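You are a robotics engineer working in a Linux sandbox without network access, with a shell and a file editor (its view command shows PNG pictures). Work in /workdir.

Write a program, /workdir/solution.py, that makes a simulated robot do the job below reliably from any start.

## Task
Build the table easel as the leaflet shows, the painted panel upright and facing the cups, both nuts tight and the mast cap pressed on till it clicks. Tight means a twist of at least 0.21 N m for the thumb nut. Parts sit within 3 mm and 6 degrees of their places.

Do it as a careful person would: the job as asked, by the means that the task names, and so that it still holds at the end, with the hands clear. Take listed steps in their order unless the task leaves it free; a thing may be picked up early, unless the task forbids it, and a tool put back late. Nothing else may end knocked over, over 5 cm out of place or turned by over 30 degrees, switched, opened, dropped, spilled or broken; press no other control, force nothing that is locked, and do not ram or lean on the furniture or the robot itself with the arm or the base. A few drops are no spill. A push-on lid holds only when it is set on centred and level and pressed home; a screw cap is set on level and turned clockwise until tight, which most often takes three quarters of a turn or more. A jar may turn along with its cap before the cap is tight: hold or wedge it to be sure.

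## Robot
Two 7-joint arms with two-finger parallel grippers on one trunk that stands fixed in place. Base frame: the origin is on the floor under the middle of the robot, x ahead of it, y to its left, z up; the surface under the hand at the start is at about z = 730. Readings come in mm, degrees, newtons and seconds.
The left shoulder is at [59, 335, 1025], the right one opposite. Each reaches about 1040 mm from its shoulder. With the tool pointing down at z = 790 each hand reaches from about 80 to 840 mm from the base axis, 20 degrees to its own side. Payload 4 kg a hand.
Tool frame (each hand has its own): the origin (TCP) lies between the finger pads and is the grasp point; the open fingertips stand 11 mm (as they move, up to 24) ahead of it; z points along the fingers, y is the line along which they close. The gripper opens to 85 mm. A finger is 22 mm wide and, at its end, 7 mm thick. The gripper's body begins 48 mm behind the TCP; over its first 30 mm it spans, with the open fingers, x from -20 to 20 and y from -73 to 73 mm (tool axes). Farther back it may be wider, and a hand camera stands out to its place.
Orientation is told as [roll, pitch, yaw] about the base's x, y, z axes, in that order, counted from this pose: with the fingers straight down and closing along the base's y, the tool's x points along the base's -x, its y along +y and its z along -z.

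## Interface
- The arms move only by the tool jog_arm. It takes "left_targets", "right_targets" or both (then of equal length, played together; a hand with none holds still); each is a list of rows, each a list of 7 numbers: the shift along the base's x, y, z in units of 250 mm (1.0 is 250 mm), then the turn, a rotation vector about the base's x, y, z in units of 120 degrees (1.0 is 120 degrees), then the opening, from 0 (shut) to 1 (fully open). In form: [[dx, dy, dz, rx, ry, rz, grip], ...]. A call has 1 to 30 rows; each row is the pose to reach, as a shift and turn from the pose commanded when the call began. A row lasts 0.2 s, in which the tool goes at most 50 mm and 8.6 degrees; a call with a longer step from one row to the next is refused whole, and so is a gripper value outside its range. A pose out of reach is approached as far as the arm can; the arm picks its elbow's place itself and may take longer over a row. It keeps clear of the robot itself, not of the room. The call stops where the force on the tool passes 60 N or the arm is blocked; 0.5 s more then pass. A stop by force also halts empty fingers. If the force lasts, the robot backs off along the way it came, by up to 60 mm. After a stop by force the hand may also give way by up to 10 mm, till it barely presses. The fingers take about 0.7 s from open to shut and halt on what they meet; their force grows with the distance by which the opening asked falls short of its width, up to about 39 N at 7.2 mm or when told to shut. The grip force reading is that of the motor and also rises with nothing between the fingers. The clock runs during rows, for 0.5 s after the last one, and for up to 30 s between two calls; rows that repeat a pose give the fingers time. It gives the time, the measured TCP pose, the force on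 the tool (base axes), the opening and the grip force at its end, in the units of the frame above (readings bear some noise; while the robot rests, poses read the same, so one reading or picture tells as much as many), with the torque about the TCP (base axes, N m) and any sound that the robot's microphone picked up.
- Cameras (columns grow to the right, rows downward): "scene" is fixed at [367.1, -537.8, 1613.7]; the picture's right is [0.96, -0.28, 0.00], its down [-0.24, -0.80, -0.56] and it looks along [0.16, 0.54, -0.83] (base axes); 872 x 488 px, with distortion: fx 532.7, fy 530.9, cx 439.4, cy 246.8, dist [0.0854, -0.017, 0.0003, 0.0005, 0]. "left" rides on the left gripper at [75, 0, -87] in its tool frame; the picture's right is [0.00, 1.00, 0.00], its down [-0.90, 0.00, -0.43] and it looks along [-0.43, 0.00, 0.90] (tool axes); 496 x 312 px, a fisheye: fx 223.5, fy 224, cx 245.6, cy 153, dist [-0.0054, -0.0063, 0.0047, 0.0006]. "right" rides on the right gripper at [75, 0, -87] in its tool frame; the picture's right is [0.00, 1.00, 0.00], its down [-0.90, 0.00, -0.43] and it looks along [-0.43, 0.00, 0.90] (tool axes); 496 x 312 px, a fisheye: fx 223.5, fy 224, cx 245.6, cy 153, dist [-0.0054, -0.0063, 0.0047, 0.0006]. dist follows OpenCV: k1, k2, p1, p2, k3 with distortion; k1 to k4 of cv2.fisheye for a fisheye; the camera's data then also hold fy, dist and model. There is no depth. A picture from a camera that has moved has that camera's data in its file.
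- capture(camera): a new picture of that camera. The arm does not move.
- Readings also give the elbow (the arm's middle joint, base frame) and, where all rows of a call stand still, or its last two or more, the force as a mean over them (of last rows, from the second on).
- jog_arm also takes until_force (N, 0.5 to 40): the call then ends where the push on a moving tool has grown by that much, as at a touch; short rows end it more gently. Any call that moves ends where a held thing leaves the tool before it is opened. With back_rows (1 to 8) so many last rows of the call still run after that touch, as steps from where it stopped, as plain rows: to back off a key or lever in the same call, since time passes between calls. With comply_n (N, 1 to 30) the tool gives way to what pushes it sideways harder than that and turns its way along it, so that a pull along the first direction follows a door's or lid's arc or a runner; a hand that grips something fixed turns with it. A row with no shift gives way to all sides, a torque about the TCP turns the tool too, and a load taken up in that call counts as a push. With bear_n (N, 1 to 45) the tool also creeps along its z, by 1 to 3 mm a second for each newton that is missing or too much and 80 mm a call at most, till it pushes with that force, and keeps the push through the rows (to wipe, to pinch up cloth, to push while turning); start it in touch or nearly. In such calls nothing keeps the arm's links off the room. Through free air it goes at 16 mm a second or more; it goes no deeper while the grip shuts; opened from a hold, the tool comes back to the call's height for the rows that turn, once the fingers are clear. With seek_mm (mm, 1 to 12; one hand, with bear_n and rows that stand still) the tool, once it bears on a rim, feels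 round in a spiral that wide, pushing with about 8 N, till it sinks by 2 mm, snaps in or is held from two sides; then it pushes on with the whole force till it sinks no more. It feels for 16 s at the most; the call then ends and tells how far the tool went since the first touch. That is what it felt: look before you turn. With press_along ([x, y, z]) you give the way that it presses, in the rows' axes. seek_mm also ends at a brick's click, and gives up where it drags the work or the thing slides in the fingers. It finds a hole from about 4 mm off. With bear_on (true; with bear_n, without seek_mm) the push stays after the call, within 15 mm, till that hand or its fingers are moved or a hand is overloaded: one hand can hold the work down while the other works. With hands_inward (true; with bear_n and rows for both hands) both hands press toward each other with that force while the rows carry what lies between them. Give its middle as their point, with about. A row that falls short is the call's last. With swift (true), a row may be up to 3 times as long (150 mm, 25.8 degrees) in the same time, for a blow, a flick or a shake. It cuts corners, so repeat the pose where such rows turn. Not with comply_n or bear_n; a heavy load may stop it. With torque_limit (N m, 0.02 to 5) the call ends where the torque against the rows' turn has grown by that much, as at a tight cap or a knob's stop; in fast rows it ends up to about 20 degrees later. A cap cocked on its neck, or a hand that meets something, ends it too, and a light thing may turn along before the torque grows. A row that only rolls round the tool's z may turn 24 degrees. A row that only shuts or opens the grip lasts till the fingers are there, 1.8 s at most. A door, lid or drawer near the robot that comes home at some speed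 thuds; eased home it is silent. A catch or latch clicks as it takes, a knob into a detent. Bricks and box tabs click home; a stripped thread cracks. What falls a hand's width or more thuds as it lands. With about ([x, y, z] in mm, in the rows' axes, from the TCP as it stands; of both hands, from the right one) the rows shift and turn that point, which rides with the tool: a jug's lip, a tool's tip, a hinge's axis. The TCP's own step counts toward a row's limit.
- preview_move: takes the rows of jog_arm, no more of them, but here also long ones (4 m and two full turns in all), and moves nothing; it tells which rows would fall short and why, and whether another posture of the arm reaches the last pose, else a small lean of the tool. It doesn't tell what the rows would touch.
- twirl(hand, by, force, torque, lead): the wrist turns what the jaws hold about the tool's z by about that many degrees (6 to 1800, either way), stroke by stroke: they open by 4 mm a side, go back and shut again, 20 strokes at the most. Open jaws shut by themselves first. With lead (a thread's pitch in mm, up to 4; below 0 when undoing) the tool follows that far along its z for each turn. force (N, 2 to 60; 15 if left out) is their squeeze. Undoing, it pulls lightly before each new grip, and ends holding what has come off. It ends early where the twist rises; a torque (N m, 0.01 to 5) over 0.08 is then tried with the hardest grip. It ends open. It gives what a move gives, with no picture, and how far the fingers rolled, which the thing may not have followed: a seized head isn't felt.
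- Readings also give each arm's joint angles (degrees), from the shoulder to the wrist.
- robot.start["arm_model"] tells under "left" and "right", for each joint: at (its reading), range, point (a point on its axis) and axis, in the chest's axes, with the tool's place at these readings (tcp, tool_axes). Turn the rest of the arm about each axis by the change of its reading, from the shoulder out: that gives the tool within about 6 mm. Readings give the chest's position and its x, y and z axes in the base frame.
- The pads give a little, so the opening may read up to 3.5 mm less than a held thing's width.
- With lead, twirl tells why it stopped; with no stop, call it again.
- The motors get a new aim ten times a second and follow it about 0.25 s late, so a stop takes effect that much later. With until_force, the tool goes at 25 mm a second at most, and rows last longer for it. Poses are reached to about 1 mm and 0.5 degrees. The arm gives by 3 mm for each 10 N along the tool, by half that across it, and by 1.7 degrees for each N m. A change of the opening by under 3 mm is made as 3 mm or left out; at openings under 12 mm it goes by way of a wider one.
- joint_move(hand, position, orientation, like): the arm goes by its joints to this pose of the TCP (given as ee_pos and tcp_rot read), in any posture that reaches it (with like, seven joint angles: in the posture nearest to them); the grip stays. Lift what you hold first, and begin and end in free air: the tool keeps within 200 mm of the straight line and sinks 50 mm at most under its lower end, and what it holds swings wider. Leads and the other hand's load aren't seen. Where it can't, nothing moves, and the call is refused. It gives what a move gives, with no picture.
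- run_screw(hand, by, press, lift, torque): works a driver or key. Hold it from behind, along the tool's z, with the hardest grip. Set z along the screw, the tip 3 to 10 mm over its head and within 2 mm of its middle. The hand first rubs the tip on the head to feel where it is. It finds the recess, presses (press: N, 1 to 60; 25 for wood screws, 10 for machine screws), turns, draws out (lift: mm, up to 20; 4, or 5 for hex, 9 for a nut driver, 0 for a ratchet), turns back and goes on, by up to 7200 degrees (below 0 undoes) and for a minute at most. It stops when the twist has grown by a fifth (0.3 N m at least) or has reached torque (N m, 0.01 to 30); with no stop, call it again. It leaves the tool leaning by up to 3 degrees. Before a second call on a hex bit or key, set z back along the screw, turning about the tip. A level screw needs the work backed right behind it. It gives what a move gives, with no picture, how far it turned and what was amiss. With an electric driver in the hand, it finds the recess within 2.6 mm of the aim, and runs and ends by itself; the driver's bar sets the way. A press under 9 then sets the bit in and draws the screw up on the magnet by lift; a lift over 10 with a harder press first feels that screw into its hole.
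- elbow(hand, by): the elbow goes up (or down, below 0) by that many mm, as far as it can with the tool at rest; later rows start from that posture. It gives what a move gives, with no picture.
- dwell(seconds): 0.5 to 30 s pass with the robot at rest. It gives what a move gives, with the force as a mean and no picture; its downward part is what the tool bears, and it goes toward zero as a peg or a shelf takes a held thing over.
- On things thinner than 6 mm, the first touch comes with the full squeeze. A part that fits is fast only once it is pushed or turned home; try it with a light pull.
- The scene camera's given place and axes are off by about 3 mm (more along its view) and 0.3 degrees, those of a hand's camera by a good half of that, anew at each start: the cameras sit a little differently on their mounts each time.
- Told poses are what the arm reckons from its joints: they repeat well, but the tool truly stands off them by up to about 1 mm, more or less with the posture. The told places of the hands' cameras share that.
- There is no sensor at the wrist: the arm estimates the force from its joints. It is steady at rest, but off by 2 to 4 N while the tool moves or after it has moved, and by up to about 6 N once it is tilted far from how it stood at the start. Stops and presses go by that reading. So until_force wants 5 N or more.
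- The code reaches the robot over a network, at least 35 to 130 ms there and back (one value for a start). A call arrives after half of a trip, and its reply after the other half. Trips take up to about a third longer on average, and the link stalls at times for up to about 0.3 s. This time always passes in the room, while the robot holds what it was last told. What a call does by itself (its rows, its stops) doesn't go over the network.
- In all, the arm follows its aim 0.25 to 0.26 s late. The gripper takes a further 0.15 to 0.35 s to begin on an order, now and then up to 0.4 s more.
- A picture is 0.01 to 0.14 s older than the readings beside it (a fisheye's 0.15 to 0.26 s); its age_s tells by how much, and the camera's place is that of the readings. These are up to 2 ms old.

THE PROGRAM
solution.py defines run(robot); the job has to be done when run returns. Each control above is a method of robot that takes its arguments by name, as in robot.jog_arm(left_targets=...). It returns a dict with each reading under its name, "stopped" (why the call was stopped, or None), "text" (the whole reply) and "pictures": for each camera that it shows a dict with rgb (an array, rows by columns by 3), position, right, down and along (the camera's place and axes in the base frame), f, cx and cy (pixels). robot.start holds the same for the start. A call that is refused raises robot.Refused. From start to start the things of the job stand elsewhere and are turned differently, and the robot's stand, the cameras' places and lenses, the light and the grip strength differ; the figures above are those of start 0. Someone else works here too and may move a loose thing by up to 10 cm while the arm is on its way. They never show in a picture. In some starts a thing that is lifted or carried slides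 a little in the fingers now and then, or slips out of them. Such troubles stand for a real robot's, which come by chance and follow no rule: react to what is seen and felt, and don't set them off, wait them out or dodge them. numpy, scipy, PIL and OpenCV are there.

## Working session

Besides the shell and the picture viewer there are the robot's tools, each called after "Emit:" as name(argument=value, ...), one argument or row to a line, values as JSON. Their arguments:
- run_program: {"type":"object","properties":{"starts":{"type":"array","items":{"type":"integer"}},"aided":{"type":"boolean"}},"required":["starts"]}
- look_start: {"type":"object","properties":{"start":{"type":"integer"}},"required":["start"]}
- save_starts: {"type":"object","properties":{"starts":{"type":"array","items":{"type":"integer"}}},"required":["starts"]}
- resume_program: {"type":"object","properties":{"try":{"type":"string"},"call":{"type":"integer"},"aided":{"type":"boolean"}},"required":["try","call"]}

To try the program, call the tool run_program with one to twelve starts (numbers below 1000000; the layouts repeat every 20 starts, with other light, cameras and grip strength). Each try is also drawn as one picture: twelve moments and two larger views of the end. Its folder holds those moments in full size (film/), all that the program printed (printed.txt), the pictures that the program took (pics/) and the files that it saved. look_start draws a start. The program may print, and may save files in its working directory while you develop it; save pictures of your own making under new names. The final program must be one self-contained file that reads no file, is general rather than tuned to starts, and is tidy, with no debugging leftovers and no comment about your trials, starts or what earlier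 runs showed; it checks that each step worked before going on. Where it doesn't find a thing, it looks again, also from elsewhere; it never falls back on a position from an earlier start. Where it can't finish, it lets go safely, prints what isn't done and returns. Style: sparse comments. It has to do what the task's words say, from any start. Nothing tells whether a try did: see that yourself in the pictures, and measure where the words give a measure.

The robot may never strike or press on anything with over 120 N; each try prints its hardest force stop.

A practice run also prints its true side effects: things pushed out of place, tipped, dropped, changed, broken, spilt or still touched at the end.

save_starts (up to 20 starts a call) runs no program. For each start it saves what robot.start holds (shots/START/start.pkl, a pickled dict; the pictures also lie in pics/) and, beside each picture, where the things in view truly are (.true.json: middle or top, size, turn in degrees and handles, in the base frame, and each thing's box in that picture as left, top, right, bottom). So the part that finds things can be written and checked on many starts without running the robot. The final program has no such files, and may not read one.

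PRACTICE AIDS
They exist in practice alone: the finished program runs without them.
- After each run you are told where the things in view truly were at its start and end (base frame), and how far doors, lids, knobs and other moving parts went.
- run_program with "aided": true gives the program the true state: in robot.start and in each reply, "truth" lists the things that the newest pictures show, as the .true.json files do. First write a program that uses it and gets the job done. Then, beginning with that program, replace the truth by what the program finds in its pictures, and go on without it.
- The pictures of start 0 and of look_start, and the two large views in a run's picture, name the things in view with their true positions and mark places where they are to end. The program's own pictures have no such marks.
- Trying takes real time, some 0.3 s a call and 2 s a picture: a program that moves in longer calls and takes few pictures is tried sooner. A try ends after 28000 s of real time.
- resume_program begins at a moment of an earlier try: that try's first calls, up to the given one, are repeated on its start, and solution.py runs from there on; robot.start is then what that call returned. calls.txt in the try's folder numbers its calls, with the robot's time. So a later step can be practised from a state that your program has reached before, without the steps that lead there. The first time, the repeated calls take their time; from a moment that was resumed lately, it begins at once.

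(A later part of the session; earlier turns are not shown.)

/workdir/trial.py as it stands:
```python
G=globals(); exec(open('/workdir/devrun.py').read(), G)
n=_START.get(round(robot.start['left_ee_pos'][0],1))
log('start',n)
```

```bash
cd /workdir && sed -n 420,869p src/i_job.py
```

```text
                site = self.sight(arm, step, [])
        raise Misfit

    def slide_home(self, arm, site, aside):
        """Pushes a part on to its seat. Tells whether it is in far enough to be let go."""
        thing, length = arm.thing, site.depth(site.handed)
        for force in (7, 10, 11, 12):
            start = site.depth(thing.T)
            depths = np.r_[np.arange(start + 4, length - 2, 5), length - .5, length + 1]
            stopped = self.jog({arm: [site.before(-d, aside) @ inv(arm.hold) for d in depths]}, True, until_force=force)
            off = thing.T[:3, 3] - site.final[:3, 3] + site.way * site.short(thing)  # dev
            log('   home', bool(stopped), 'left %.1f' % site.short(thing), 'off', off.round(1), arm.force, arm.moment)  # dev
            if site.short(thing) < (5.5 if thing.kind == 'cap' else 2.5):
                return True
            if site.depth(thing.T) < 5 or force > 7 and site.depth(thing.T) < start + 3.5:
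                break
            # The force reading is unsteady, so a stop is tried again.
            self.jog({arm: [shifted(arm.aim, -site.way * 1.5)]}, True)
        # A part that only binds in the fingers sinks home by itself.
        return site.depth(thing.T) > min(6, .4 * length)

    def draw_out(self, arm, site):
        depth = max(site.depth(arm.thing.T), 0)
        clear = shifted(site.before(-2 * depth), -site.way * (2 * depth + 2))
        self.jog({arm: chain([arm.aim, clear @ inv(arm.hold), site.before(4) @ inv(arm.hold)], 5, 4)}, True)

    def retreat(self, arm, step):
        """Draws the held part back the way it came."""
        site = self.site(*step)
        for T in site.track[-3::-1]:
            if site.depth(T) < site.depth(arm.thing.T):
                self.feel(arm, T @ inv(arm.hold), 15, 5)

    def yielded(self, site, view, most):
        """How far a peg's hole has given way, by a picture."""
        guide = site.guides[0] if site.guides[0].kind == 'rail' else self.base
        others = [t for t in self.things if t is not guide]
        fits = [Thing(guide.kind, shifted(guide.T, site.way * d)) for d in np.arange(-1, most + 2, 2)]
        for fit in fits:
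            refine(fit, [view], others, (5, 3, 2, 1.5), doubt((1.5, 1.5, .4), (.5, 1.5, 1.), self.base.T[:3, :3], site.entry[:3, 3] - guide.middle))
        best = max(fits, key=lambda fit: np.dot(support(fit, [view], others), (1, -.3)))
        return site.way @ ((best.T @ inv(guide.T) @ site.entry)[:3, 3] - site.entry[:3, 3])

    def probe(self, arm, site, depth, aside):
        """Pushes a peg so far into its hole. The loose easel yields before much is felt, so a picture has to tell if it went."""
        before = arm.force  # dev
        stopped = self.feel(arm, site.before(-depth, aside) @ inv(arm.hold), 6, 2)
        view = self.look(arm)
        gone = site.depth(arm.thing.T) - self.yielded(site, view, min(depth, 14))
        self.note('probe', [view], [arm.thing, *site.guides], stopped, 'depth %.1f of %.1f/%.1f' % (gone, site.depth(arm.thing.T), depth), arm.force - before)  # dev
        return gone > depth - (7 if site.guides[0].kind == 'rail' else 4)

    def peck(self, arm, site, tilted):
        """Sets the tilted ledge down at other and other places along it, till both posts drop into its holes. Gives that shift."""
        top, centre, shift = site.depth(arm.thing.T), 0., site.aside
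        for second in (False, True):
            for y in PECKS[second:]:
                depth, start, shift = site.depth(arm.thing.T) - 2.7, shift, site.aside + site.entry[:3, 1] * (centre + y - 2.5)
                self.jog({arm: [tilted(depth, start)] * 2 + [tilted(depth, shift)]}, True)
                self.feel(arm, tilted(top + 8, shift), 7, 1.5)
                top, sunk = min(top, site.depth(arm.thing.T)), site.depth(arm.thing.T) - top
                log('   peck %.1f %.1f sunk %.1f' % (centre + y, (arm.thing.T[:3, 3] - site.entry[:3, 3]) @ site.entry[:3, 1], sunk), arm.force, arm.moment)  # dev
                if sunk > 3.8:
                    return shift
                # One post is in and now leans along with the ledge.
                if sunk > 1.5 and not second:
                    centre += y
                    break

    def angle_in(self, arm, step, aside):
        """Dips a corner past the rim, draws it against the walls and straightens the part. Tells whether it is in."""
        site, thing = self.site(*step), arm.thing

        def tool(depth, shift):
            return site.before(-depth, aside + shift) @ inv(arm.hold)

        def tilted(depth, shift):
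            return shifted(tool(0, shift), site.way * depth)

        def creep(*poses, **options):
            return self.jog({arm: chain([arm.aim, *poses], 1.5, 2)}, True, **options)

        self.move(arm, tool(-4, site.aside))
        self.move(arm, tool(-2, site.aside))
        stopped = self.feel(arm, tilted(6, site.aside), 7 if thing.kind == 'ledge' else 5, .7)
        log('   landed', stopped, '%.1f' % site.depth(thing.T), '%.1f' % site.depth(arm.aim @ arm.hold), arm.force, arm.moment)  # dev
        shift = self.peck(arm, site, tilted) if thing.kind == 'ledge' else site.aside
        if shift is None:
            return False
        past = site.past + site.entry[:3, 1] * (site.entry[:3, 1] @ shift) * (thing.kind == 'ledge')
        arm.hold = inv(arm.at) @ shifted(thing.T, site.way * (DIPS[thing.kind] - site.depth(thing.T)))
        depth = DIPS[thing.kind] * .62
        creep(tilted(depth, shift), tilted(depth, past))
        log('   drawn %.1f' % site.depth(thing.T), arm.force, arm.moment)  # dev
        if thing.kind == 'ledge':
            stopped = creep(*[tool(d, past - site.past * k) for d, k in ((5, 0), (6, 0), (9, .3), (12, .7))], until_force=9)
        else:
            stopped = creep(shifted(tool(3.5, past), site.way * (depth - 3)), tool(7, past / 2), until_force=7)
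        view = self.look(arm)
        self.follow_load(arm, view, .5 if thing.kind == 'ledge' else 3.)
        ends = [site.depth(shifted(thing.T, thing.T[:3, 1] * s * POST * (thing.kind == 'ledge'))) for s in SIDES]
        self.note('angled', [view], [thing], bool(stopped), np.array(ends), arm.force, arm.moment)  # dev
        if min(ends) > (7 if thing.kind == 'ledge' else 4):
            self.follow_easel([view])
            return True

    def examined(self, thing):
        doubtful = thing.fallen or thing.kind in ('nut', 'cap', 'cup') or not levelled(thing, self.things)
        if doubtful and not thing.checked and thing.kind != 'panel':
            self.inspect(thing, 1 if thing.T[2, 2] > .98 and not thing.fallen else 2)
        thing.checked = True
        return thing

    def persist(self, action, choose):
        """Repeats an action till it tells that it is done, and finds the chosen part again if it goes astray."""
        for _ in range(8):
            thing = choose()
            try:
                self.unwind()
                if action(self.examined(thing)):
                    return
            except Astray:
                for arm in self.arms:
                    if arm.thing:
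                        thing.fallen = True
                        self.escape(arm)
                self.recover(thing)
            except Blocked:
                log('blocked')  # dev
                self.leave()
        raise Failed(f'the {thing.kind} could not be put in place')

    def fit(self, step):
        def choose():
            if step in self.fitted:
                return self.fitted[step]
            final, things = self.site(*step).final, self.loose(step[0])
            if not things:
                raise Failed(f'no {step[0]} was found')
            return min(things, key=lambda t: norm(t.middle - final[:3, 3]) - 100 * (t.T[:3, 2] @ final[:3, 2]))

        def attempt(thing):
            if step in self.fitted:
                return True
            track = self.site(*step).track
            way = plan(self.arms, self.room(None, thing), thing, track)
            if not way:
                self.restage(thing, track)
                return False
            log('plan', step, describe(way, thing.T, track[-1]))  # dev
            self.take(thing, way)
            self.heard = ''
            try:
                self.insert(way.arm, step)
            except Misfit:
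                log('misfit')  # dev
                self.retreat(way.arm, step)
                self.put_back(way.arm)
                self.inspect(thing, 1)
                self.review()
                return False
            self.finish(way.arm, step)
            return True

        self.persist(attempt, choose)
        if step[0] == 'nut':
            self.persist(lambda nut: self.tighten(nut, self.fitted['upright', step[1]]), choose)
        if step[0] == 'cap' and 'snap' not in self.heard:
            self.persist(self.press, choose)

    def finish(self, arm, step):
        thing, kind = arm.thing, step[0]
        if kind == 'nut':
            self.turn(arm, thing, 90)
        if kind == 'cap' and 'snap' not in self.heard:
            self.feel(arm, shifted(arm.aim, -Z * 7), 10, 1.5)
            log('   pushed', self.site(*step).short(thing), arm.force)  # dev
        try:
            self.let_go(arm, self.shove if step == ('peg', 0) else None)
        finally:
            thing.T = shifted(self.site(*step).final, -Z * 3 * (kind == 'washer'))
            self.fitted[step] = thing
        view = self.look(arm)
        was = thing.T  # dev
        self.follow_easel([view], [thing])
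        self.note('done', [view], [thing], offset(thing.T, was, thing.shape.middle).round(1))  # dev
        if not self.present(thing, view):
            del self.fitted[step]
            thing.fallen = True
            raise Astray

    def present(self, thing, view):
        """Whether a picture, or one of two more from elsewhere, shows a fitted part in its place."""
        views = [view]
        while merit(thing, views[-1:], self.things) < .25:
            view = len(views) < 3 and self.vantage(thing.middle, 120 + thing.shape.radius, views)
            if not view:
                return len(views) < 2
            views.append(view)
            self.follow_easel([view], [thing])
            self.note('again', [view], [thing])  # dev
        return True

    def shove(self, arm, peg):
        """Pushes the started rear peg home with the side of the shut fingers."""
        site, room = self.site('peg', 0), Room([peg])
        back = next(d for d in np.arange(0, 40, .5) if room.admits(hand_balls(3), [shifted(arm.aim, -site.way * d)], .5))
        touch = shifted(arm.aim, -site.way * back)
        self.move(arm, shifted(touch, -site.way * 3))
        self.jaws(arm, 3)
        stopped = self.feel(arm, shifted(touch, site.way * (site.way @ (site.final[:3, 3] - peg.T[:3, 3]) + 9)), 8, 2)
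        log('   shoved', back, stopped, gap(touch, arm.at), arm.force)  # dev
        self.move(arm, shifted(arm.aim, -site.way * 10))

    def overhead(self, point, lean, yaws):
        """The arms, the nearer first, with tool axes that lean so far toward the shoulder over a point."""
        for arm in sorted(self.arms, key=lambda a: norm(a.shoulder - point)):
            inward = unit((arm.shoulder - point) * [1, 1, 0])
            axes = [rot(cross(Z, inward) * lean) @ swing(-X, inward) @ rot(Z * yaw) @ DOWN for yaw in yaws]
            if arm.stretch(pose(point + Z * 20, axes[0])) < REACH:
                yield from ((arm, R) for R in axes)

    def press(self, cap):
        """Presses the cap home with the fingertips."""
        top = place(cap.T, Z * sum(cap.shape.dome))
        for arm, R in itertools.chain(*(self.overhead(top + Z * 15, lean, (0, 180)) for lean in range(0, 36, 7))):
            tool = pose(top - R[:, 2] * tip(3), R)
            self.use(arm)
            if self.travel(arm, shifted(tool, Z * 30), [tool]):
                break
        else:
            raise Failed('the cap is out of reach')
        self.jaws(arm, 3)
        for force in (15, 28, 40):
            self.move(arm, shifted(tool, Z * 10))
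            self.feel(arm, shifted(tool, -Z * 20), force, 2.5)
            log('   pressed', arm.at[2, 3] - tool[2, 3], arm.force)  # dev
            if 'snap' in self.heard:
                break
        self.move(arm, arm.within_reach(shifted(tool, Z * 40)))
        self.note('pressed', [self.look(arm)], [cap])  # dev
        if 'snap' not in self.heard:
            self.faults.append('the cap has not clicked')
        return True

    def true_up(self, panel):
        """Sets the panel plumb and into the middle of its groove, where the clamp's weight then keeps it."""
        for tries_left in (2, 1, 0):
            view = self.face(panel)
            if view:
                self.follow_lean(panel, [view], self.things)
            final = self.site('panel', 0).final
            miss = panel.middle - place(final, panel.shape.middle)
            self.note('faced', [view] * bool(view), [panel, self.fitted['ledge', 0]], miss)  # dev
            if norm(miss) < 1.4 or not tries_left or not self.nudge(panel, final[:3, 1] @ miss):
                break
        if norm(miss) > 3:
            self.faults.append('the panel stands askew')

    def nudge(self, panel, aside):
        """Pinches the clamped panel, which stands so far aside, and leads it to its place. Tells whether it could."""
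        final, room = self.site('panel', 0).final, self.room(None, panel)
        options = [(strain(arm, final @ grip.T) + grip.cost, arm, grip) for arm in self.arms for grip in grips('panel')]
        for cost, arm, grip in sorted(options, key=lambda option: option[0]):
            tool = final @ grip.T
            if cost < np.inf and room.admits(hand_balls(22), [backed(tool, d) for d in range(0, 60, 10)], 4):
                self.use(arm)
                arm.grip = 22
                if self.travel(arm, backed(tool), [tool]):
                    break
        else:
            return False
        self.follow_easel([self.look(arm)])
        final = self.site('panel', 0).final
        tool = shifted(final, final[:3, 1] * aside) @ grip.T
        self.move(arm, backed(tool, 22))
        if not self.feel(arm, tool) or gap(arm.at, tool)[0] < 2.5:
            self.jaws(arm, 0)
            self.move(arm, final @ grip.T, touching=True)
            log('   nudged', arm.name, arm.opening, arm.force, arm.moment)  # dev
            self.jaws(arm, 22)
            panel.T = final
        self.jog({arm: between(arm.aim, withdrawn(arm, arm.aim))})
        return True

    # ------------------------------------------------------------ the nuts

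    def stroke(self, arm, q, tool, nut, degrees):
        """The poses of a turn about the nut's axis, as far as the arm can follow them, and the last posture."""
        upright = angle(tool[:3, 2], -Z) < 1
        axis, about = (-tool[:3, 2], tool[:3, 3]) if upright else (Z, nut.middle)
        n = int(np.ceil(abs(degrees) / (23 if upright else 8)))
        poses = [shifted(turned(tool, axis * a, about), Z * PITCH * a / 360) for a in np.arange(1, n + 1) * -degrees / n]
        room, balls = self.room(arm, nut), hand_balls(38)
        postures = arm.follow(q, list(itertools.takewhile(lambda T: arm.stretch(T) < REACH - 2 and room.admits(balls, [T]), poses)))
        postures = list(itertools.takewhile(lambda p: arm.slack(p) > min(7, arm.slack(q) - .5), postures))
        return poses[:len(postures)], postures[-1] if postures else q

    def turn(self, arm, nut, degrees, torque=.3):
        """Turns the held nut clockwise. Tells how far it went and whether it stopped at the torque."""
        poses = self.stroke(arm, arm.q, arm.aim, nut, degrees)[0]
        if not poses:
            return 0., False
        steps = [arm.aim] + poses
        before = arm.moment  # dev
        stopped = self.jog({arm: poses}, True, torque_limit=torque)
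        k = min(range(len(steps)), key=lambda i: gap(steps[i], arm.at)[1])
        went = k * gap(*steps[:2])[1]
        log('   turn %.0f of %.0f' % (went, len(poses) * gap(*steps[:2])[1]), bool(stopped), before, arm.moment, arm.force, arm.at[:3, 3], arm.opening)  # dev
        return went, bool(stopped)

    def wrench(self, nut):
        """The arm, its first pose and the length of the longest strokes with which it can turn a nut."""
        for lean, sweep in ((0, 300), (0, 200), (7, 160), (7, 120), (14, 120), (14, 90), (21, 90), (21, 60), (28, 60)):
            for arm, R in self.overhead(nut.middle, lean, (0, 180) if lean else range(0, 360, 20)):
                tool = turned(pose(place(nut.T, Z * 8.5) - R[:, 2] * (tip(27) - 4), R), Z * sweep / 2, nut.middle)
                q = arm.route(arm.q, arm.aim, backed(tool, 25), hand_balls(38), self.room(arm, nut), [tool])[1]
                if q is not None and len(self.stroke(arm, q, tool, nut, sweep)[0]) * (8 if lean else 23) >= sweep:
                    log('   wrench', arm.name, lean, sweep)  # dev
                    return arm, tool, sweep
        raise Failed('a nut is out of reach')

    def tighten(self, nut, post):
        """Runs a nut down stroke by stroke, and goes on till the hardest grip turns it no farther."""
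        self.use(min(self.arms, key=lambda a: norm(a.shoulder - nut.middle)))
        arm, first, sweep = self.wrench(nut)
        self.use(arm)
        arm.grip, total, stops = 38, 0., 0
        self.reach(arm, backed(first, 25))
        self.feel(arm, first)
        for _ in range(70):
            self.jaws(arm, 0)
            went, stopped = self.turn(arm, nut, sweep)
            total, stops = total + went, stops + 1 if stopped and went < 100 else 0
            sink = min(PITCH * went / 360, nut.T[2, 3] - post.T[2, 3] - SEAT)
            nut.T, first = shifted(nut.T, -Z * sink), shifted(first, -Z * sink)
            self.jaws(arm, 38)
            back = self.stroke(arm, arm.q, arm.aim, nut, -went)[0]
            self.jog({arm: [shifted(T, Z * (first[2, 3] - T[2, 3])) for T in back] + [first]})
            if total > RUN or stops > 1 and total > RUN / 2:
                break
        nut.T = shifted(nut.T, Z * (post.T[2, 3] + SEAT - nut.T[2, 3]))
        if not self.snug(arm, nut, sweep):
            self.faults.append('a nut was not felt to be tight')
        self.jog({arm: between(arm.aim, withdrawn(arm, arm.aim))})
        self.note('tight', [self.look(arm)], [nut], total)  # dev
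        return True

    def snug(self, arm, nut, sweep):
        """Gives a nut its last twist. Tells whether that was felt."""
        if angle(arm.aim[:3, 2], -Z) < 1:
            self.jog({arm: self.stroke(arm, arm.q, arm.aim, nut, sweep / 2)[0] or [arm.aim]})
            for _ in range(4):
                reply = self.robot.twirl(hand=arm.name, by=120, force=60, torque=TWIST)
                self.read(reply)
                arm.aim = arm.at
                log('   twirl', [l for l in reply['text'].split('\n') if l.startswith(('fingers', 'strokes', 'stopped'))])  # dev
                if 'twist' in (reply['stopped'] or ''):
                    self.jaws(arm, 38)
                    return True
            self.jaws(arm, 38)
            return False
        first, felt = arm.aim, 0
        for _ in range(8):
            self.jaws(arm, 0)
            went, stopped = self.turn(arm, nut, min(sweep, 64), TWIST)
            self.jaws(arm, 38)
            self.jog({arm: self.stroke(arm, arm.q, arm.aim, nut, -went)[0] + [first]})
            felt += stopped
            if felt > 2:
                return True
        return False

    def draw_near(self):
        """Draws a base that stands at the end of the arms' reach a little closer, by its two recesses."""
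        base, way = self.base, -self.base.T[:3, 0]
        if all(min(arm.stretch(pose(place(base.T, [0, s * POST, 200]), DOWN)) for arm in self.arms) < REACH for s in SIDES):
            return
        room, hull = Room([t for t in self.things if t not in (self.mat, base)]), place(base.T, base.shape.hull + Z * 9)
        shift = max(itertools.takewhile(lambda d: not d or not room.touches(hull + way * d, np.full(len(hull), 8.)), range(0, 41, 5)))
        hook = pose((-80, 0, tip(65) - 5), DOWN)
        arm = min(self.arms, key=lambda a: a.stretch(base.T @ hook))
        self.use(arm)
        arm.grip = 65
        if shift > 10 and self.travel(arm, backed(base.T @ hook), [base.T @ hook]):
            self.follow_easel([self.look(arm)])
            tool = base.T @ hook
            self.move(arm, backed(tool, 15))
            if not self.feel(arm, tool):
                self.feel(arm, shifted(tool, way * (shift + 9)), 20)
                base.T = shifted(base.T, way * max(way @ (arm.at[:3, 3] - tool[:3, 3]) - 9, 0))
                self.move(arm, shifted(arm.aim, -way * 5))
            self.move(arm, backed(arm.aim))
            self.review()

    def prepare(self):
        """Fetches the parts that would be hard to reach behind the finished easel."""
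        for thing in list(self.things):
            x, y, _ = place(inv(self.base.T), thing.middle)
            if thing.kind in KIT and x > 40 and abs(y) < 190:
                with contextlib.suppress(Failed):
                    self.persist(self.restage, lambda: thing)

    def build(self):
        self.survey()
        for thing in self.things:
            thing.views = self.views
        self.note('survey', self.views[2:], [])  # dev
        self.views = []
        self.prepare()
        self.draw_near()
        for step in STEPS:
            if step[0] in SKIP or step in SKIP: continue  # dev
            self.fit(step)
            self.views = []
        self.true_up(self.fitted['panel', 0])
        views = self.review()
        for thing in self.fitted.values():
            if not self.shown([thing], views) and not self.present(thing, views[-1]):
                self.faults.append(f'the {thing.kind} is not seen in its place')

    def leave(self):
        """Puts down what is still held and takes the hands away."""
        for arm in self.arms if self.mat else ():
            for action in (self.put_back, self.escape):
                with contextlib.suppress(Failed, Astray, self.robot.Refused):
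                    if arm.thing:
                        action(arm)
            with contextlib.suppress(Failed, self.robot.Refused):
                self.park(arm)


def describe(way, start, final):  # dev
    def one(T): return '(z%s x%s s%.0f)' % (T[:3, 2].round(1), T[:3, 0].round(1), way.arm.stretch(T))  # dev
    return ' '.join([way.arm.name, 'w%g' % way.grip.width, str(way.grip.spot), 'c%.1f' % way.grip.cost, one(start @ way.taken), one(final @ way.given), str(way.gapes)])  # dev
# dev
# dev
SKIP = ()  # dev
def run(robot):
    exec(open('/workdir/trial.py').read(), globals(), dict(robot=robot))  # dev
    builder = Builder(robot)
    try:
        builder.build()
    except (Failed, robot.Refused) as reason:
        left = dict.fromkeys(kind for kind, side in STEPS if (kind, side) not in builder.fitted)
        builder.faults.append(f'{reason}; still to fit: {", ".join(left) or "nothing"}')
    builder.leave()
    log('END', builder.reply['t'], builder.faults)  # dev
    for fault in builder.faults:
        print('Not done:', fault)
```

```bash
cd /workdir && cat src/h_rig.py
```

```text
# ---------------------------------------------------------------- moving and looking

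# The table stands in a corner: the arms keep within this distance to the left of the mat's middle.
WALL = 662.


class Astray(Exception):
    """A thing is not where it was believed to be."""


class Blocked(Failed):
    """An arm was held up on its way."""


class Rig:
    """The robot and what it knows of the table."""

    def __init__(self, robot):
        self.robot = robot
        self.arms = [Arm(robot.start, name) for name in ('left', 'right')]
        self.things, self.fitted, self.views, self.faults = [], {}, [], []
        self.mat = self.base = None
        self.heard = ''
        self.reply = robot.start  # dev

    def read(self, reply):
        for arm in self.arms:
            arm.read(reply)
            if arm.thing:
                arm.thing.T = arm.at @ arm.hold
        self.heard += str(reply.get('heard') or '')
        self.reply = reply  # dev
        if reply.get('heard'): log('   heard', reply['heard'])  # dev

    def jog(self, paths, touching=False, **options):
        """Plays each arm's poses. Returns why the robot stopped, if it did."""
        count = max(map(len, paths.values())) + 1
        paths = {arm: list(path) + [path[-1]] * (count - len(path)) for arm, path in paths.items()}
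        size = 20 if any(gap(arm.aim, T)[1] > 80 for arm, path in paths.items() for T in path) else 30
        for first in range(0, count, size):
            pieces = {arm: path[first:first + size] for arm, path in paths.items()}
            targets = {f'{arm.name}_targets': rows_for(arm, piece) for arm, piece in pieces.items()}
            reply = self.robot.jog_arm(**targets, **options)
            self.read(reply)
            stopped = reply['stopped'] or ('out of reach' if 'out of reach' in reply['text'] else '')
            if stopped and 'as was asked' not in stopped: log('   STOP', stopped[:150], [l for l in reply['text'].split('\n') if 'reach' in l])  # dev
            for arm, piece in pieces.items():
                if not stopped:
                    arm.aim = piece[-1]
                elif "row's line" in stopped:
                    line = chain([arm.aim, *piece], .2, 1.)
                    arm.aim = min(line, key=lambda T: np.hypot(*gap(T, arm.at)))
                else:
                    arm.aim = arm.at
            if 'left the tool' in stopped:
                if any(arm.thing for arm in paths):
                    raise Astray
                # Shut fingers that come away from a touch are taken to have lost something.
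                here = min(range(first, count)[:size], key=lambda i: sum(np.hypot(*gap(path[i], arm.at)) for arm, path in paths.items()))
                return self.jog({arm: chain([arm.aim, *path[here:]]) for arm, path in paths.items()}, touching, **options)
            if stopped:
                return stopped
        if not touching:
            for arm in paths:
                # The joints stick a little, so the commanded pose is learnt from many readings.
                miss = offset(arm.at, arm.aim, np.zeros(3))
                if norm(miss[:3]) > 1.2 or norm(miss[3:]) > .6: log('   miss', miss)  # dev
                arm.aim = nudged(arm.aim, miss * (.2 if norm(miss[:3]) < 1.5 and norm(miss[3:]) < .8 else 1), arm.aim[:3, 3])
        return ''

    def move(self, arm, *goals, touching=False):
        if self.jog({arm: chain([arm.aim, *goals])}, touching):
            raise Blocked(f'the {arm.name} arm was held up')

    def feel(self, arm, goal, force=7., step=4.):
        """A straight move that ends at a touch. Tells whether it met something."""
        return bool(self.jog({arm: between(arm.aim, goal, step)}, True, until_force=force))

    def jaws(self, arm, width):
        arm.grip = width
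        self.jog({arm: [arm.aim]}, True)

    def room(self, arm, *without):
        """What an arm has to keep clear of. For no arm in particular, the other one does not count."""
        things = [t for t in self.things if t not in without and not (arm and t is arm.thing)]
        wall = Solids.of([box(1500, (WALL, WALL + 500), (0, 1500), pose(self.mat.middle))])
        return Room(things, [wall] + [a.bulk() for a in self.arms if arm and a is not arm])

    def balls(self, arm):
        if arm.thing:
            return np.vstack([hand_balls(round(arm.opening)), load_balls(arm.thing, arm.hold)])
        return hand_balls(round(max(arm.opening, arm.grip)))

    def travel(self, arm, goal, then=()):
        """Takes the hand to a pose, around what is in the way, if it can go on from there. Tells whether it went."""
        room, balls = self.room(arm), self.balls(arm)
        path, q = arm.route(arm.q, arm.aim, goal, balls, room, then)
        for y, yaw in itertools.product((200, 420), (60, 200)):
            if path is None:
                middle = pose([460, y * arm.side, 1100], rot(Z * yaw * arm.side) @ DOWN)
                first, q = arm.route(arm.q, arm.aim, middle, balls, room)
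                more, q = arm.route(q, middle, goal, balls, room, then) if first else (None, None)
                path = more and first + more
        if path is None:
            return False
        q = arm.follow(arm.q, path)[-1]  # dev
        said = self.robot.preview_move(**{f'{arm.name}_targets': rows_for(arm, spread(np.array(path), 30))})['text']  # dev
        began = self.reply['t']  # dev
        stopped = self.jog({arm: path})
        if stopped or np.abs(q - arm.q).max() > .2 or 'row' in said or self.reply['t'] - began > .3 * len(path) + 2: log('   travel', arm.name, len(path), '%.1fs' % (self.reply['t'] - began), np.degrees(q).round(), np.degrees(arm.q).round(), said[:200])  # dev
        if stopped and stopped != 'out of reach':
            raise Blocked(f'the {arm.name} arm was held up')
        return not stopped

    def park(self, arm, afresh=False):
        if gap(arm.aim, arm.rest)[0] > 20 and not self.travel(arm, arm.rest):
            high = np.r_[arm.aim[:2, 3], max(arm.aim[2, 3], arm.rest[2, 3])]
            if not any(self.travel(arm, arm.within_reach(pose(high, R @ arm.aim[:3, :3]))) for R in (swing(arm.aim[:3, 2], -Z), LEVEL)):
                self.jog({arm: between(arm.aim, arm.within_reach(pose(high, arm.aim[:3, :3])))})
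        if afresh or gap(arm.aim, arm.rest)[0] > 20 or not arm.at_ease(arm.q):
            began, q = self.reply['t'], arm.q  # dev
            angles = Rotation.from_matrix(arm.rest[:3, :3] @ DOWN).as_euler('xyz', degrees=True)
            for _ in range(3):
                with contextlib.suppress(self.robot.Refused):
                    self.read(self.robot.joint_move(hand=arm.name, position=arm.rest[:3, 3].tolist(), orientation=angles.tolist(),
                                                    like=np.degrees(arm.home).tolist()))
                    arm.aim = arm.rest if gap(arm.at, arm.rest)[0] < 3 else arm.at
                    break
            if gap(arm.aim, arm.rest)[0] > 20:
                raise Blocked(f'the {arm.name} arm could not be taken aside')
            log('   unwound', arm.name, np.degrees(q).round(), np.degrees(arm.q).round(), '%.1fs' % (self.reply['t'] - began), gap(arm.at, arm.aim))  # dev

    def reach(self, arm, goal, then=()):
        if not self.travel(arm, goal, then):
            self.park(arm, True)
            if not self.travel(arm, goal, then) and not self.travel(arm, goal):
                raise Failed(f'the {arm.name} arm found no way')

    def unwind(self):
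        """Rests an arm whose elbow or wrist has drifted into an awkward posture."""
        for arm in self.arms:
            if not arm.at_ease(arm.route(arm.q, arm.aim, arm.rest, self.balls(arm), self.room(arm))[1]):
                self.park(arm)

    def other(self, arm):
        return self.arms[arm is self.arms[0]]

    def use(self, arm):
        if not self.other(arm).thing:
            self.park(self.other(arm))

    def look(self, arm):
        reply = self.robot.capture(camera=arm.name)
        picture = reply['pictures'][arm.name]
        # The hand's pose and the camera's are two noisy readings of the same thing.
        arm.lenses.append(inv(arm.at) @ camera_pose(picture))
        lens = squared(np.mean(arm.lenses, 0))
        arm.at = squared((arm.at + camera_pose(picture) @ inv(lens)) / 2)
        if arm.thing:
            arm.thing.T = arm.at @ arm.hold
        view = View(picture, arm.at, arm.opening, arm.mount)
        view.told = arm.at @ lens
        view.number = self.shots = getattr(self, 'shots', -1) + 1  # dev
        view.truth = reply.get('truth')  # dev
        view.before = dict(things=[(t.kind, t.T) for t in self.things], fitted={k: self.things.index(t) for k, t in self.fitted.items() if t in self.things}, hand=arm.name, held=arm.thing and self.things.index(arm.thing), seat=arm.seat, width=arm.plan and arm.plan.grip.width)  # dev
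        self.views.append(view)
        return view

    def vantage(self, target, distance, unlike=(), side=np.zeros(3)):
        """Takes a picture of a point from a clear spot toward a side, unlike the given views. None if there is no such spot."""
        leans = [np.zeros(3)] + [n * a for a in (20, 40, 55) for n in circle(10)]
        turns = [rot(lean) @ rot(Z * yaw) @ DOWN for lean in leans for yaw in range(0, 360, 30)]
        sight = rot(Y * -12) @ Z
        tools = np.array([pose(target - R @ (EYE + sight * distance), R) for R in turns])
        eyes = target - tools[:, :3, :3] @ sight * distance
        alike = sum(20 * ramp(unit(eyes - target) @ unit(v.T[:3, 3] - target), .75, .97) for v in unlike)
        alike -= 60 * unit(eyes - target) @ side
        others = [t for t in self.things if not t.shape.solids.distance(place(inv(t.T), [target])).min() < 8]
        spots = []
        for arm in (a for a in self.arms if not a.thing):
            away = np.array([np.dot(gap(arm.aim, T), (.01, .04)) for T in tools])
            spots += [(cost, arm, T, eye) for cost, T, eye in zip(strain(arm, tools) + away + alike, tools, eyes) if cost < np.inf]
        tries, rooms = 12, {arm: self.room(arm if self.other(arm).thing else None) for arm in self.arms}
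        for _, arm, tool, eye in sorted(spots, key=lambda s: s[0]):
            points = target + np.vstack([circle(6) * 15, Z * 5])
            if not any(t.shape.hides(place(inv(t.T), eye), place(inv(t.T), points)).sum() > 1 for t in others if t.kind != 'mat'):
                if rooms[arm].admits(self.balls(arm), [tool], 25):
                    self.use(arm)
                    if self.travel(arm, tool):
                        return self.look(arm)
                    tries -= 1
                    if not tries:
                        break

    # ------------------------------------------------------------ taking stock

    def find_mat(self):
        self.views = [View(self.robot.start['pictures'][a.name], a.at, a.opening, a.mount) for a in self.arms]
        for x in (400, 500, None):
            self.mat = landmark(Chart(self.views, (150, 950), (-650, 750), [], 5.), 'mat', [], np.arange(-8, 9, 2.))
            if self.mat:
                self.things.append(self.mat)
                return
            if x:
                self.jog({a: between(a.aim, pose([x, 230 * a.side, 1120], DOWN)) for a in self.arms})
                for arm in self.arms:
                    self.look(arm)
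        raise Failed('the mat was not found')

    def chart(self, views, cell=3., back=330, others=None):
        x, y = self.mat.middle[:2]
        return Chart(views, (x - 270, x + back), (y - 550, y + 570), others or self.things, cell)

    def tune(self):
        calibrate(self.things, self.views, [FLAT if t.kind in LANDMARKS else doubt(3., .5) for t in self.things], (5, 3, 2, 1.5))

    def survey(self):
        self.find_mat()
        for arm in self.arms:
            arm.mount.patch = place(self.mat.T, grid((-160, 160), (-425, 425), 14, 0.).reshape(-1, 3))
        for x, height, pitch, y in [(-100, 255, 15, y) for y in (0, 160, 320)] + [(0, 270, -5, y) for y in (320, 160, 0)]:
            R = rot(Y * pitch) @ DOWN
            tools = [pose(place(self.mat.T, [x, y + first, height]) - R @ EYE, R) for first in (75, -405)]
            self.jog({arm: between(arm.aim, arm.within_reach(T)) for arm, T in zip(self.arms, tools)})
            for arm in self.arms:
                self.look(arm)
        self.tune()
        self.base = landmark(self.chart(self.views, 5.), 'base', self.things, np.arange(-45, 46, 3.))
        if not self.base:
            raise Failed('the base was not found')
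        self.things.append(self.base)
        chart = self.chart(self.views, 4., 450)
        self.things += filter(None, [landmark(chart, 'leaflet', self.things, np.arange(-40, 41, 2.))])
        self.things += search(chart, 'panel', 1, self.things)
        self.tune()
        self.take_stock(self.views)
        self.things += search(self.chart(self.views), 'block', 1, self.things)
        self.tune()
        for fallen in (False, True):
            for spots in ([(200, -300), (200, 0), (200, 300)], [(-80, -460), (-200, 0), (-80, 480)]):
                if self.missing():
                    for x, y in spots:
                        self.vantage(place(self.mat.T, [x, y, 0]), 250, self.views[-6:] if fallen else ())
                    self.take_stock(self.views, fallen)
        for thing in list(self.things):
            self.things += fixtures(thing, self.mat)

    def missing(self):
        counts = {kind: n - sum(t.kind == kind for t in self.things) for kind, n in KIT.items()}
        return {kind: n for kind, n in counts.items() if n > 0}

    def take_stock(self, views, fallen=False):
        chart = self.chart(views)
        for kind, count in self.missing().items():
            self.things += search(chart, kind, count, self.things, fallen)

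    def inspect(self, thing, count):
        """Fits a thing's pose to new close pictures from several sides."""
        views = []
        for _ in range(count):
            views += filter(None, [self.vantage(thing.middle, 130 + thing.shape.radius, views)])
            if views and merit(thing, views[-1:], self.things) < .2:
                raise Astray
        thing.views = views + best_views(thing, thing.views, self.things, 2)
        polish(thing, thing.views, self.things, thing.fallen)
        self.note('inspect', views, [thing])  # dev

    def recover(self, thing):
        """Finds a thing again that has been moved or has fallen."""
        others = [t for t in self.things if t is not thing]
        # One that has not fallen may still stand about where it stood.
        self.things = others + [Thing(thing.kind, thing.T)] * bool(not thing.fallen or thing.kind == 'panel' and thing.T[2, 3] < MAT + 50)
        last = thing.middle * [1, 1, 0] + Z * MAT
        everywhere = [place(self.mat.T, [x, y, 0]) for x, y in ((-120, 300), (150, 350), (150, 0), (150, -350), (-120, -300), (-150, 0))]
        views = []
        try:
            for spots in ([last, last], [last], sorted(everywhere, key=lambda p: norm(p - last))[:3], everywhere):
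                for spot in spots:
                    views += filter(None, [self.vantage(spot, 260, views[-2:])])
                xs, ys = last[:2, None] + [-220, 220]
                chart = Chart(views, xs, ys, others) if len(spots) < 3 else self.chart(views, others=others)
                for found in search(chart, thing.kind, 1, others, thing.fallen):
                    thing.T, thing.views, thing.checked = found.T, views, False
                    self.note('recover', views, [thing])  # dev
                    return
        finally:
            self.things = others + [thing]
        raise Failed(f'the {thing.kind} was lost')

    def note(self, tag, views, things, *more):  # dev
        import pickle  # dev
        said = []  # dev
        for t in things:  # dev
            truth = [q for v in views for q in (getattr(v, 'truth', None) or []) if t.kind in q['name'] and not (t.kind in ('mast', 'panel') and q['name'].endswith(('cap', 'clamp')))]  # dev
            near = min(truth, key=lambda q: norm(t.middle - q['centre'])) if truth else None  # dev
            said.append('%s m%.2f' % (t.kind, merit(t, views[-1:], self.things)) + (' e%s t%d/%d' % ((t.middle - near['centre']).round(1), round(angle(t.T[:3, 2], Z)), near['tilt']) if near else ''))  # dev
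        log('%.0f' % self.reply['t'], tag, '#%s' % [getattr(v, 'number', -1) for v in views], *said, *more)  # dev
        with open('notes.pkl', 'ab') as f:  # dev
            for v in views: pickle.dump(dict(tag=tag, n=getattr(v, 'number', -1), png=cv2.imencode('.png', v.rgb)[1], cam=(v.focal, v.centre, v.bend, v.told, v.mount.error, v.grey), tool=v.tool, width=v.width, truth=getattr(v, 'truth', None), before=getattr(v, 'before', None), things=[(t.kind, t.T, t in things) for t in self.things]), f)  # dev


def rows_for(arm, poses):
    rows, last = [], np.zeros(3)
    for T in poses:
        turn = rotvec(T[:3, :3] @ arm.aim[:3, :3].T)
        last = min(turn, turn - 360 * unit(turn), key=lambda r: norm(r - last))
        rows.append(np.r_[(T[:3, 3] - arm.aim[:3, 3]) / 250, last / 120, arm.grip / 85].tolist())
    return rows


def fixtures(thing, mat):
    """The holders in which the kit's small parts and the panel come."""
    floor = thing.T[:3, 3] * [1, 1, 0] + Z * MAT
    if thing.kind == 'washer' and thing.T[2, 3] > MAT + 4:
        return [Thing('bar', pose(floor, mat.T[:3, :3]))]
    if thing.kind == 'peg':
        along = unit(thing.T[:3, 2] * [1, 1, 0])
        return [Thing('cradle', pose(floor + along * 18, swing(X, along)))]
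    if thing.kind == 'panel':
        return [Thing('feet', pose(floor, swing(Y, thing.T[:3, 1] * [1, 1, 0])))]
    return []
```

```bash
cd /workdir && cat src/g_plan.py && grep -n "^def \|^class " src/e_find.py src/d_view.py src/f_arm.py
```

```text
# ---------------------------------------------------------------- grips and plans

# For each kind: the closing axes with the widths across them, the spots to grip, and how far the tips go past a spot.
HOLDS = {
    'upright': ([(Y, 20), (X, 20)], [(0, 0, 80), (0, 0, 105), (0, 0, 128)], (0, 4, 8)),
    'mast': ([(Y, 22), (X, 14)], [(0, 0, 32), (0, 0, 42)], (-3, -1, 2, 5)),
    'peg': ([(X, 15.2)], [(0, 0, -9), (0, 0, -12)], (2.5, 4, 6)),
    'ledge': ([(X, 50)], [(-7, y, 10) for y in (0, -11, 11, -23, 23)], (-2, 1, 7)),
    'rail': ([(X, 26), (Z, 22)], [(0, y, 11) for y in (0, -25, 25, -45, 45)], (2, 8)),
    'washer': ([(X, 22)], [(0, 0, 2)], (1.5, 3.5, 5)),
    'nut': ([(X, 26.7)], [(0, 0, 8.5), (0, 0, 11)], (1, 3, 6)),
    'cap': ([(X, 21)], [(0, 0, 7), (0, 0, 10)], (1, 3, 5)),
    'cup': ([(X, 38)], [(0, 0, 18), (0, 0, 25)], (4, 8)),
    'panel': ([(X, 4)], [(0, y, z) for y in (-46, -36, 36, 46) for z in (138, 120)], (8,)),
    'clamp': ([(Y, 40), (X, 52)], [(-12, 0, 6), (-18, 0, 6)], (-1, 2, 5)),
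}
PAD = grid((-9.5, 10), (-36, -1), 1.5, 0.).reshape(-1, 3)[:, [0, 2, 1]]


class Grip:
    def __init__(self, shape, width, spot, depth, R, inside):
        self.width, self.spot = width, np.array(spot, float)
        self.T = pose(self.spot + R[:, 2] * (depth - tip(width)), R)
        pads = [place(self.T, PAD + Z * tip(width) + Y * s * (width / 2 - .15)) for s in SIDES]
        contact, balls = pads[0][inside(pads[0]) & inside(pads[1])], hand_balls(width + 3)
        self.cost = np.inf
        if len(contact) >= 5 and (shape.bulk.distance(place(self.T, balls[:, :3])) > balls[:, 3:]).all():
            firm = norm(contact - contact.mean(0)).mean()
            self.cost = 40 / firm + norm(cross(contact.mean(0) - shape.middle, R[:, 1])) / 8


def approaches(kind, axis, step):
    """The tool's axes all around a closing axis."""
    return [rot(axis * a) @ swing(Y, axis) @ rot(Z * flip) for flip in (180, 0)[kind in ROUND:] for a in np.arange(0, 360, step)]


@functools.lru_cache(None)
def grips(kind):
    shape, step = SHAPES[kind], {'rail': 15, 'clamp': 15, 'panel': 15, 'ledge': 3.75}.get(kind, 7.5)
    found = [Grip(shape, width, spot, depth, R, shape.holds)
             for (axis, width), spot, depth in itertools.product(*HOLDS[kind]) for R in approaches(kind, axis, step)]
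    return [grip for grip in found if grip.cost < 40]


def pinches(thing):
    """Poorer grips across a part or any block of it, also off the pads' middle, as low as the ground or a step in it allows."""
    shape, up, found = thing.shape, thing.T[2, :3], []
    blocks = np.r_[np.stack([shape.solids.T[:, :3, 3], shape.solids.half], 1), [[shape.middle, np.ptp(shape.hull, axis=0) / 2]]]
    axes = (unit(cross(up + X * 1e-4, Z)), Z) if thing.kind in ROUND else (X, Y, Z)
    for (centre, half), axis in itertools.product(blocks[np.unique(blocks.round(), True, axis=0)[1]], axes):
        along, width, slope = np.eye(3)[np.argmax(half * (axis < .99))], 2 * norm(half * axis), abs(axis @ up)
        spots = centre + np.outer(ticks(half @ along, 30), along) if width < 70 and slope < .6 else []
        for spot, aside, R in itertools.product(spots, (-8, -4, 0, 4, 8), approaches(thing.kind, axis, 7.5 if thing.kind in ROUND else 15)):
            spot, sink = spot + R[:, 0] * aside, -R[:, 2] @ up
            height = spot @ up - (shape.hull @ up).min() - 10.5 * abs(R[:, 0] @ up) - (width / 2 + 7) * slope - .3
            for depth in {min((height - step) / sink, 6) for step in (0, 4, 8, 12, 26)} if sink > .2 else ():
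                if depth > -12:
                    found.append(Grip(shape, width, spot, depth, R, lambda p: shape.bulk.distance(p).min(1) < .8))
                    found[-1].cost += abs(aside) / 2
    return [grip for grip in found if grip.cost < 40]


def twins(kind):
    """The turns that leave a part as it was."""
    if kind in ROUND:
        turns = [rot(Z * a) for a in range(0, 360, 15)]
    else:
        turns = [rot(Z * a) for a in ((0, 180) if kind in ('upright', 'mast', 'rail') else (0,))]
    return np.array([pose(R=R) for R in turns])


def strain(arm, tools):
    """How ill the tool poses suit the arm."""
    lean = np.degrees(np.arccos(np.clip(-tools[..., 2, 2], -1, 1)))
    stretch, outward = arm.stretch(tools), unit((tools[..., :3, 3] - arm.shoulder) * [1, 1, 0])
    cost = (lean / 22) ** 2 + 14 * ramp(stretch, 650, REACH) ** 3 + 1.5 * np.sum(tools[..., :3, 0] * outward, -1)
    cost += 8 * ramp(-np.sum(tools[..., :3, 2] * outward, -1), .4, .9) + 3 * ramp(-tools[..., 1, 3] * arm.side, -100, 250)
    return np.where((stretch < REACH) & (stretch > 270) & (lean < 100) & (tools[..., 1, 3] * arm.side > -260), cost, np.inf)


def gape(room, grip, tool, extras=(14, 9)):
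    """An opening with which the empty hand can come to this pose or leave it, or None."""
    if room.admits(hand_balls(grip.width), [tool], .6):
        for extra in extras:
            width = min(85, max(grip.width + extra, 12))
            if room.admits(hand_balls(width), [backed(tool, d) for d in (0, 7, 15, 25, 40, STANDOFF)], [.6, 1, 1.5, 2, 3, 4]):
                return width


class Plan:
    """Which hand takes a thing how, and how it turns it on the way. Poses are the part's unless they are named tool."""

    def __init__(self, arm, grip, taken, given, gapes):
        self.arm, self.grip, self.taken, self.given, self.gapes = arm, grip, taken, given, gapes


def righted(T, share=1.):
    """A leaning panel's pose, turned toward the upright in its slot."""
    return turned(T, rotvec(swing(T[:3, 2], Z)) * share, place(T, Z * 10))


def freed(thing, tool):
    """Where the hand starts to lift a thing. A leaning panel would jam in its feet."""
    return righted(thing.T) @ inv(thing.T) @ tool if thing.kind == 'panel' else tool


def lifted(arm, thing, tool):
    return arm.within_reach(shifted(freed(thing, tool), Z * (45 if thing.kind == 'panel' else 30)), REACH)


def withdrawn(arm, tool):
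    return arm.within_reach(backed(tool), REACH, 262)


def plan(arms, room, thing, track, tries=40, options=None):
    """A way to take a thing and to bring it along a track of poses, or None."""
    options, same = options or grips(thing.kind) + (pinches(thing) if thing.kind == 'washer' else []), twins(thing.kind)
    tools = same[None] @ np.array([g.T for g in options])[:, None]
    takes, gives, track = thing.T @ tools, track[-1] @ tools, np.array(track)
    start = track[0] @ tools
    ranked = []
    for n, arm in enumerate(arms):
        take = strain(arm, takes) + np.array([g.cost for g in options])[:, None]
        give = np.mean([strain(arm, T @ tools) for T in track], 0) + taste(thing.kind, gives, tools)
        for k in np.flatnonzero(np.isfinite(take.min(1) + give.min(1))):
            cost = take[k][:, None] + give[k] - 1.2 * np.einsum('ia,ja->ij', takes[k, :, :3, 0], gives[k, :, :3, 0])
            i, j = np.nonzero(np.isfinite(cost))
            ranked.append(np.column_stack([cost[i, j], np.full((len(i), 2), (n, k)), i, j]))
    ranked = np.vstack([np.zeros((0, 5))] + ranked)
    whole = Room([thing], room.groups)
    own = Room([thing])

    @functools.lru_cache(None)
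    def can_take(k, i):
        width = gape(room, options[k], takes[k, i])
        if width and own.admits(hand_balls(width), [backed(takes[k, i], d) for d in (10, 25, STANDOFF)]):
            rising = [shifted(freed(thing, takes[k, i]), Z * d) for d in (8, 18, 30)]
            if room.admits(hand_balls(options[k].width), rising, 6 if thing.kind == 'panel' else 1):
                return width

    @functools.lru_cache(None)
    def can_give(k, j):
        width = gape(room, options[k], gives[k, j])
        way = chain(track, 12)
        if width and room.admits(hand_balls(options[k].width), np.array([track[0]] + way) @ tools[k, j], 1):
            return width

    @functools.lru_cache(None)
    def reached(n, k, i):
        arm, tool = arms[n], takes[k, i]
        return arm.route(arm.q, arm.aim, backed(tool), hand_balls(can_take(k, i)), whole, [tool, lifted(arm, thing, tool)])[1]

    failures = {}
    for n, k, i, j in ranked[np.argsort(ranked[:, 0]), 1:].astype(int).tolist():
        if not (can_take(k, i) and can_give(k, j)):
            continue
        ends = [(n, end, *np.round(T[:3, [0, 2]] * 2).ravel()) for end, T in enumerate((takes[k, i], gives[k, j]))]
        if max(failures.get(end, 0) for end in ends) > 2:
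            continue
        arm, grip, q = arms[n], options[k], reached(n, k, i)
        if q is not None:
            balls = np.vstack([hand_balls(grip.width), load_balls(thing, inv(tools[k, i]))])
            then = [*track[1:] @ tools[k, j], withdrawn(arm, gives[k, j])]
            if arm.route(q, lifted(arm, thing, takes[k, i]), start[k, j], balls, room, then)[0]:
                return Plan(arm, grip, tools[k, i], tools[k, j], (can_take(k, i), can_give(k, j)))
        end = ends[reached(n, k, i) is not None]
        failures[end] = failures.get(end, 0) + 1
        tries -= 1
        if not tries:
            break


def plan_slide(arms, room, thing, slides, options, tries=40):
    """A way to pinch a thing and the tool's poses along one of the slides, or None."""
    same, whole = twins(thing.kind), Room([thing], room.groups)
    tools = same[None] @ np.array([g.T for g in options])[:, None]
    costs = np.array([strain(arm, thing.T @ tools) for arm in arms]) + np.array([g.cost for g in options])[:, None]
    for n, k, i in np.argwhere(costs < np.inf)[np.argsort(costs[costs < np.inf])]:
        arm, grip, tool = arms[n], options[k], thing.T @ tools[k, i]
        width = gape(room, grip, tool, (9, 6))
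        if width and whole.admits(hand_balls(width), [backed(tool, d) for d in (10, 25, STANDOFF)]):
            for path in ([shifted(tool, shift) for shift in slide] for slide in slides):
                if room.admits(hand_balls(grip.width), chain(path, 10)) and gape(room, grip, path[-1], (9,)):
                    if arm.route(arm.q, arm.aim, backed(tool), hand_balls(width), whole, [tool, *path])[0]:
                        return Plan(arm, grip, tools[k, i], tools[k, i], (width, max(grip.width + 9, 12))), path
                    tries -= 1
                    break
        if not tries:
            break


def taste(kind, gives, tools):
    """What speaks against a way of holding a part while it goes in, apart from the arm's strain."""
    cost = np.zeros(tools.shape[:2])
    if kind in ('upright', 'mast'):
        cost += 10 * ramp(tools[..., 2, 0], -.2, .2)
    if kind in ('nut', 'cap'):
        cost += 25 * (1 + tools[..., 2, 2])
    return cost
src/e_find.py:9:def ground(points, things, ease=10.):
src/e_find.py:21:def spread(rows, n):
src/e_find.py:25:class Chart:
src/e_find.py:117:def best_views(thing, views, others, count):
src/e_find.py:126:def support(thing, views, others):
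src/e_find.py:138:def tint(thing, views, others):
src/e_find.py:153:def merit(thing, views, others):
src/e_find.py:159:def update(thing, views, others, near, far, prior=None, riders=(), jumps=(), credible=lambda T: True):
src/e_find.py:186:def resemblance(kind, old, was, view, T):
src/e_find.py:196:def overlap(thing, others):
src/e_find.py:206:def variants(thing, fallen):
src/e_find.py:219:def trust_in(thing):
src/e_find.py:225:def levelled(thing, things, fallen=False):
src/e_find.py:242:def polish(thing, views, things, fallen=False):
src/e_find.py:264:def landmark(chart, kind, things, headings=None):
src/e_find.py:274:def search(chart, kind, count, things, fallen=False):
src/d_view.py:8:def tip(width):
src/d_view.py:13:def fingers(width):
src/d_view.py:24:def finger_marks(width):
src/d_view.py:38:def ramp(value, low, high):
src/d_view.py:54:def camera_pose(picture):
src/d_view.py:58:class View:
src/d_view.py:151:class Mount:
src/d_view.py:159:class Thing:
src/d_view.py:177:def nudged(T, delta, about):
src/d_view.py:181:def offset(T, prior, about):
src/d_view.py:186:def leverage(arm):
src/d_view.py:193:def doubt(shift, turn, R=np.eye(3), pivot=np.zeros(3)):
src/d_view.py:199:def weighted(view, points, across, numbers, about, reach, step, rough):
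src/d_view.py:212:def measure(thing, view, outline, reach, about):
src/d_view.py:219:def refine(thing, views, others=(), reaches=(6, 4, 3, 2, 1.5), trust=None, prior=None, riders=()):
src/d_view.py:236:def calibrate(things, views, trusts, reaches=(4, 3, 2, 1.5)):
src/f_arm.py:8:def beads(start, end, radius):
src/f_arm.py:13:def packed(x, y, z):
src/f_arm.py:23:def hand_balls(width):
src/f_arm.py:36:def load_balls(thing, hold):
src/f_arm.py:41:class Room:
src/f_arm.py:72:def backed(T, distance=STANDOFF):
src/f_arm.py:76:def glide(A, B, spin=0):
src/f_arm.py:86:class Arm:
```

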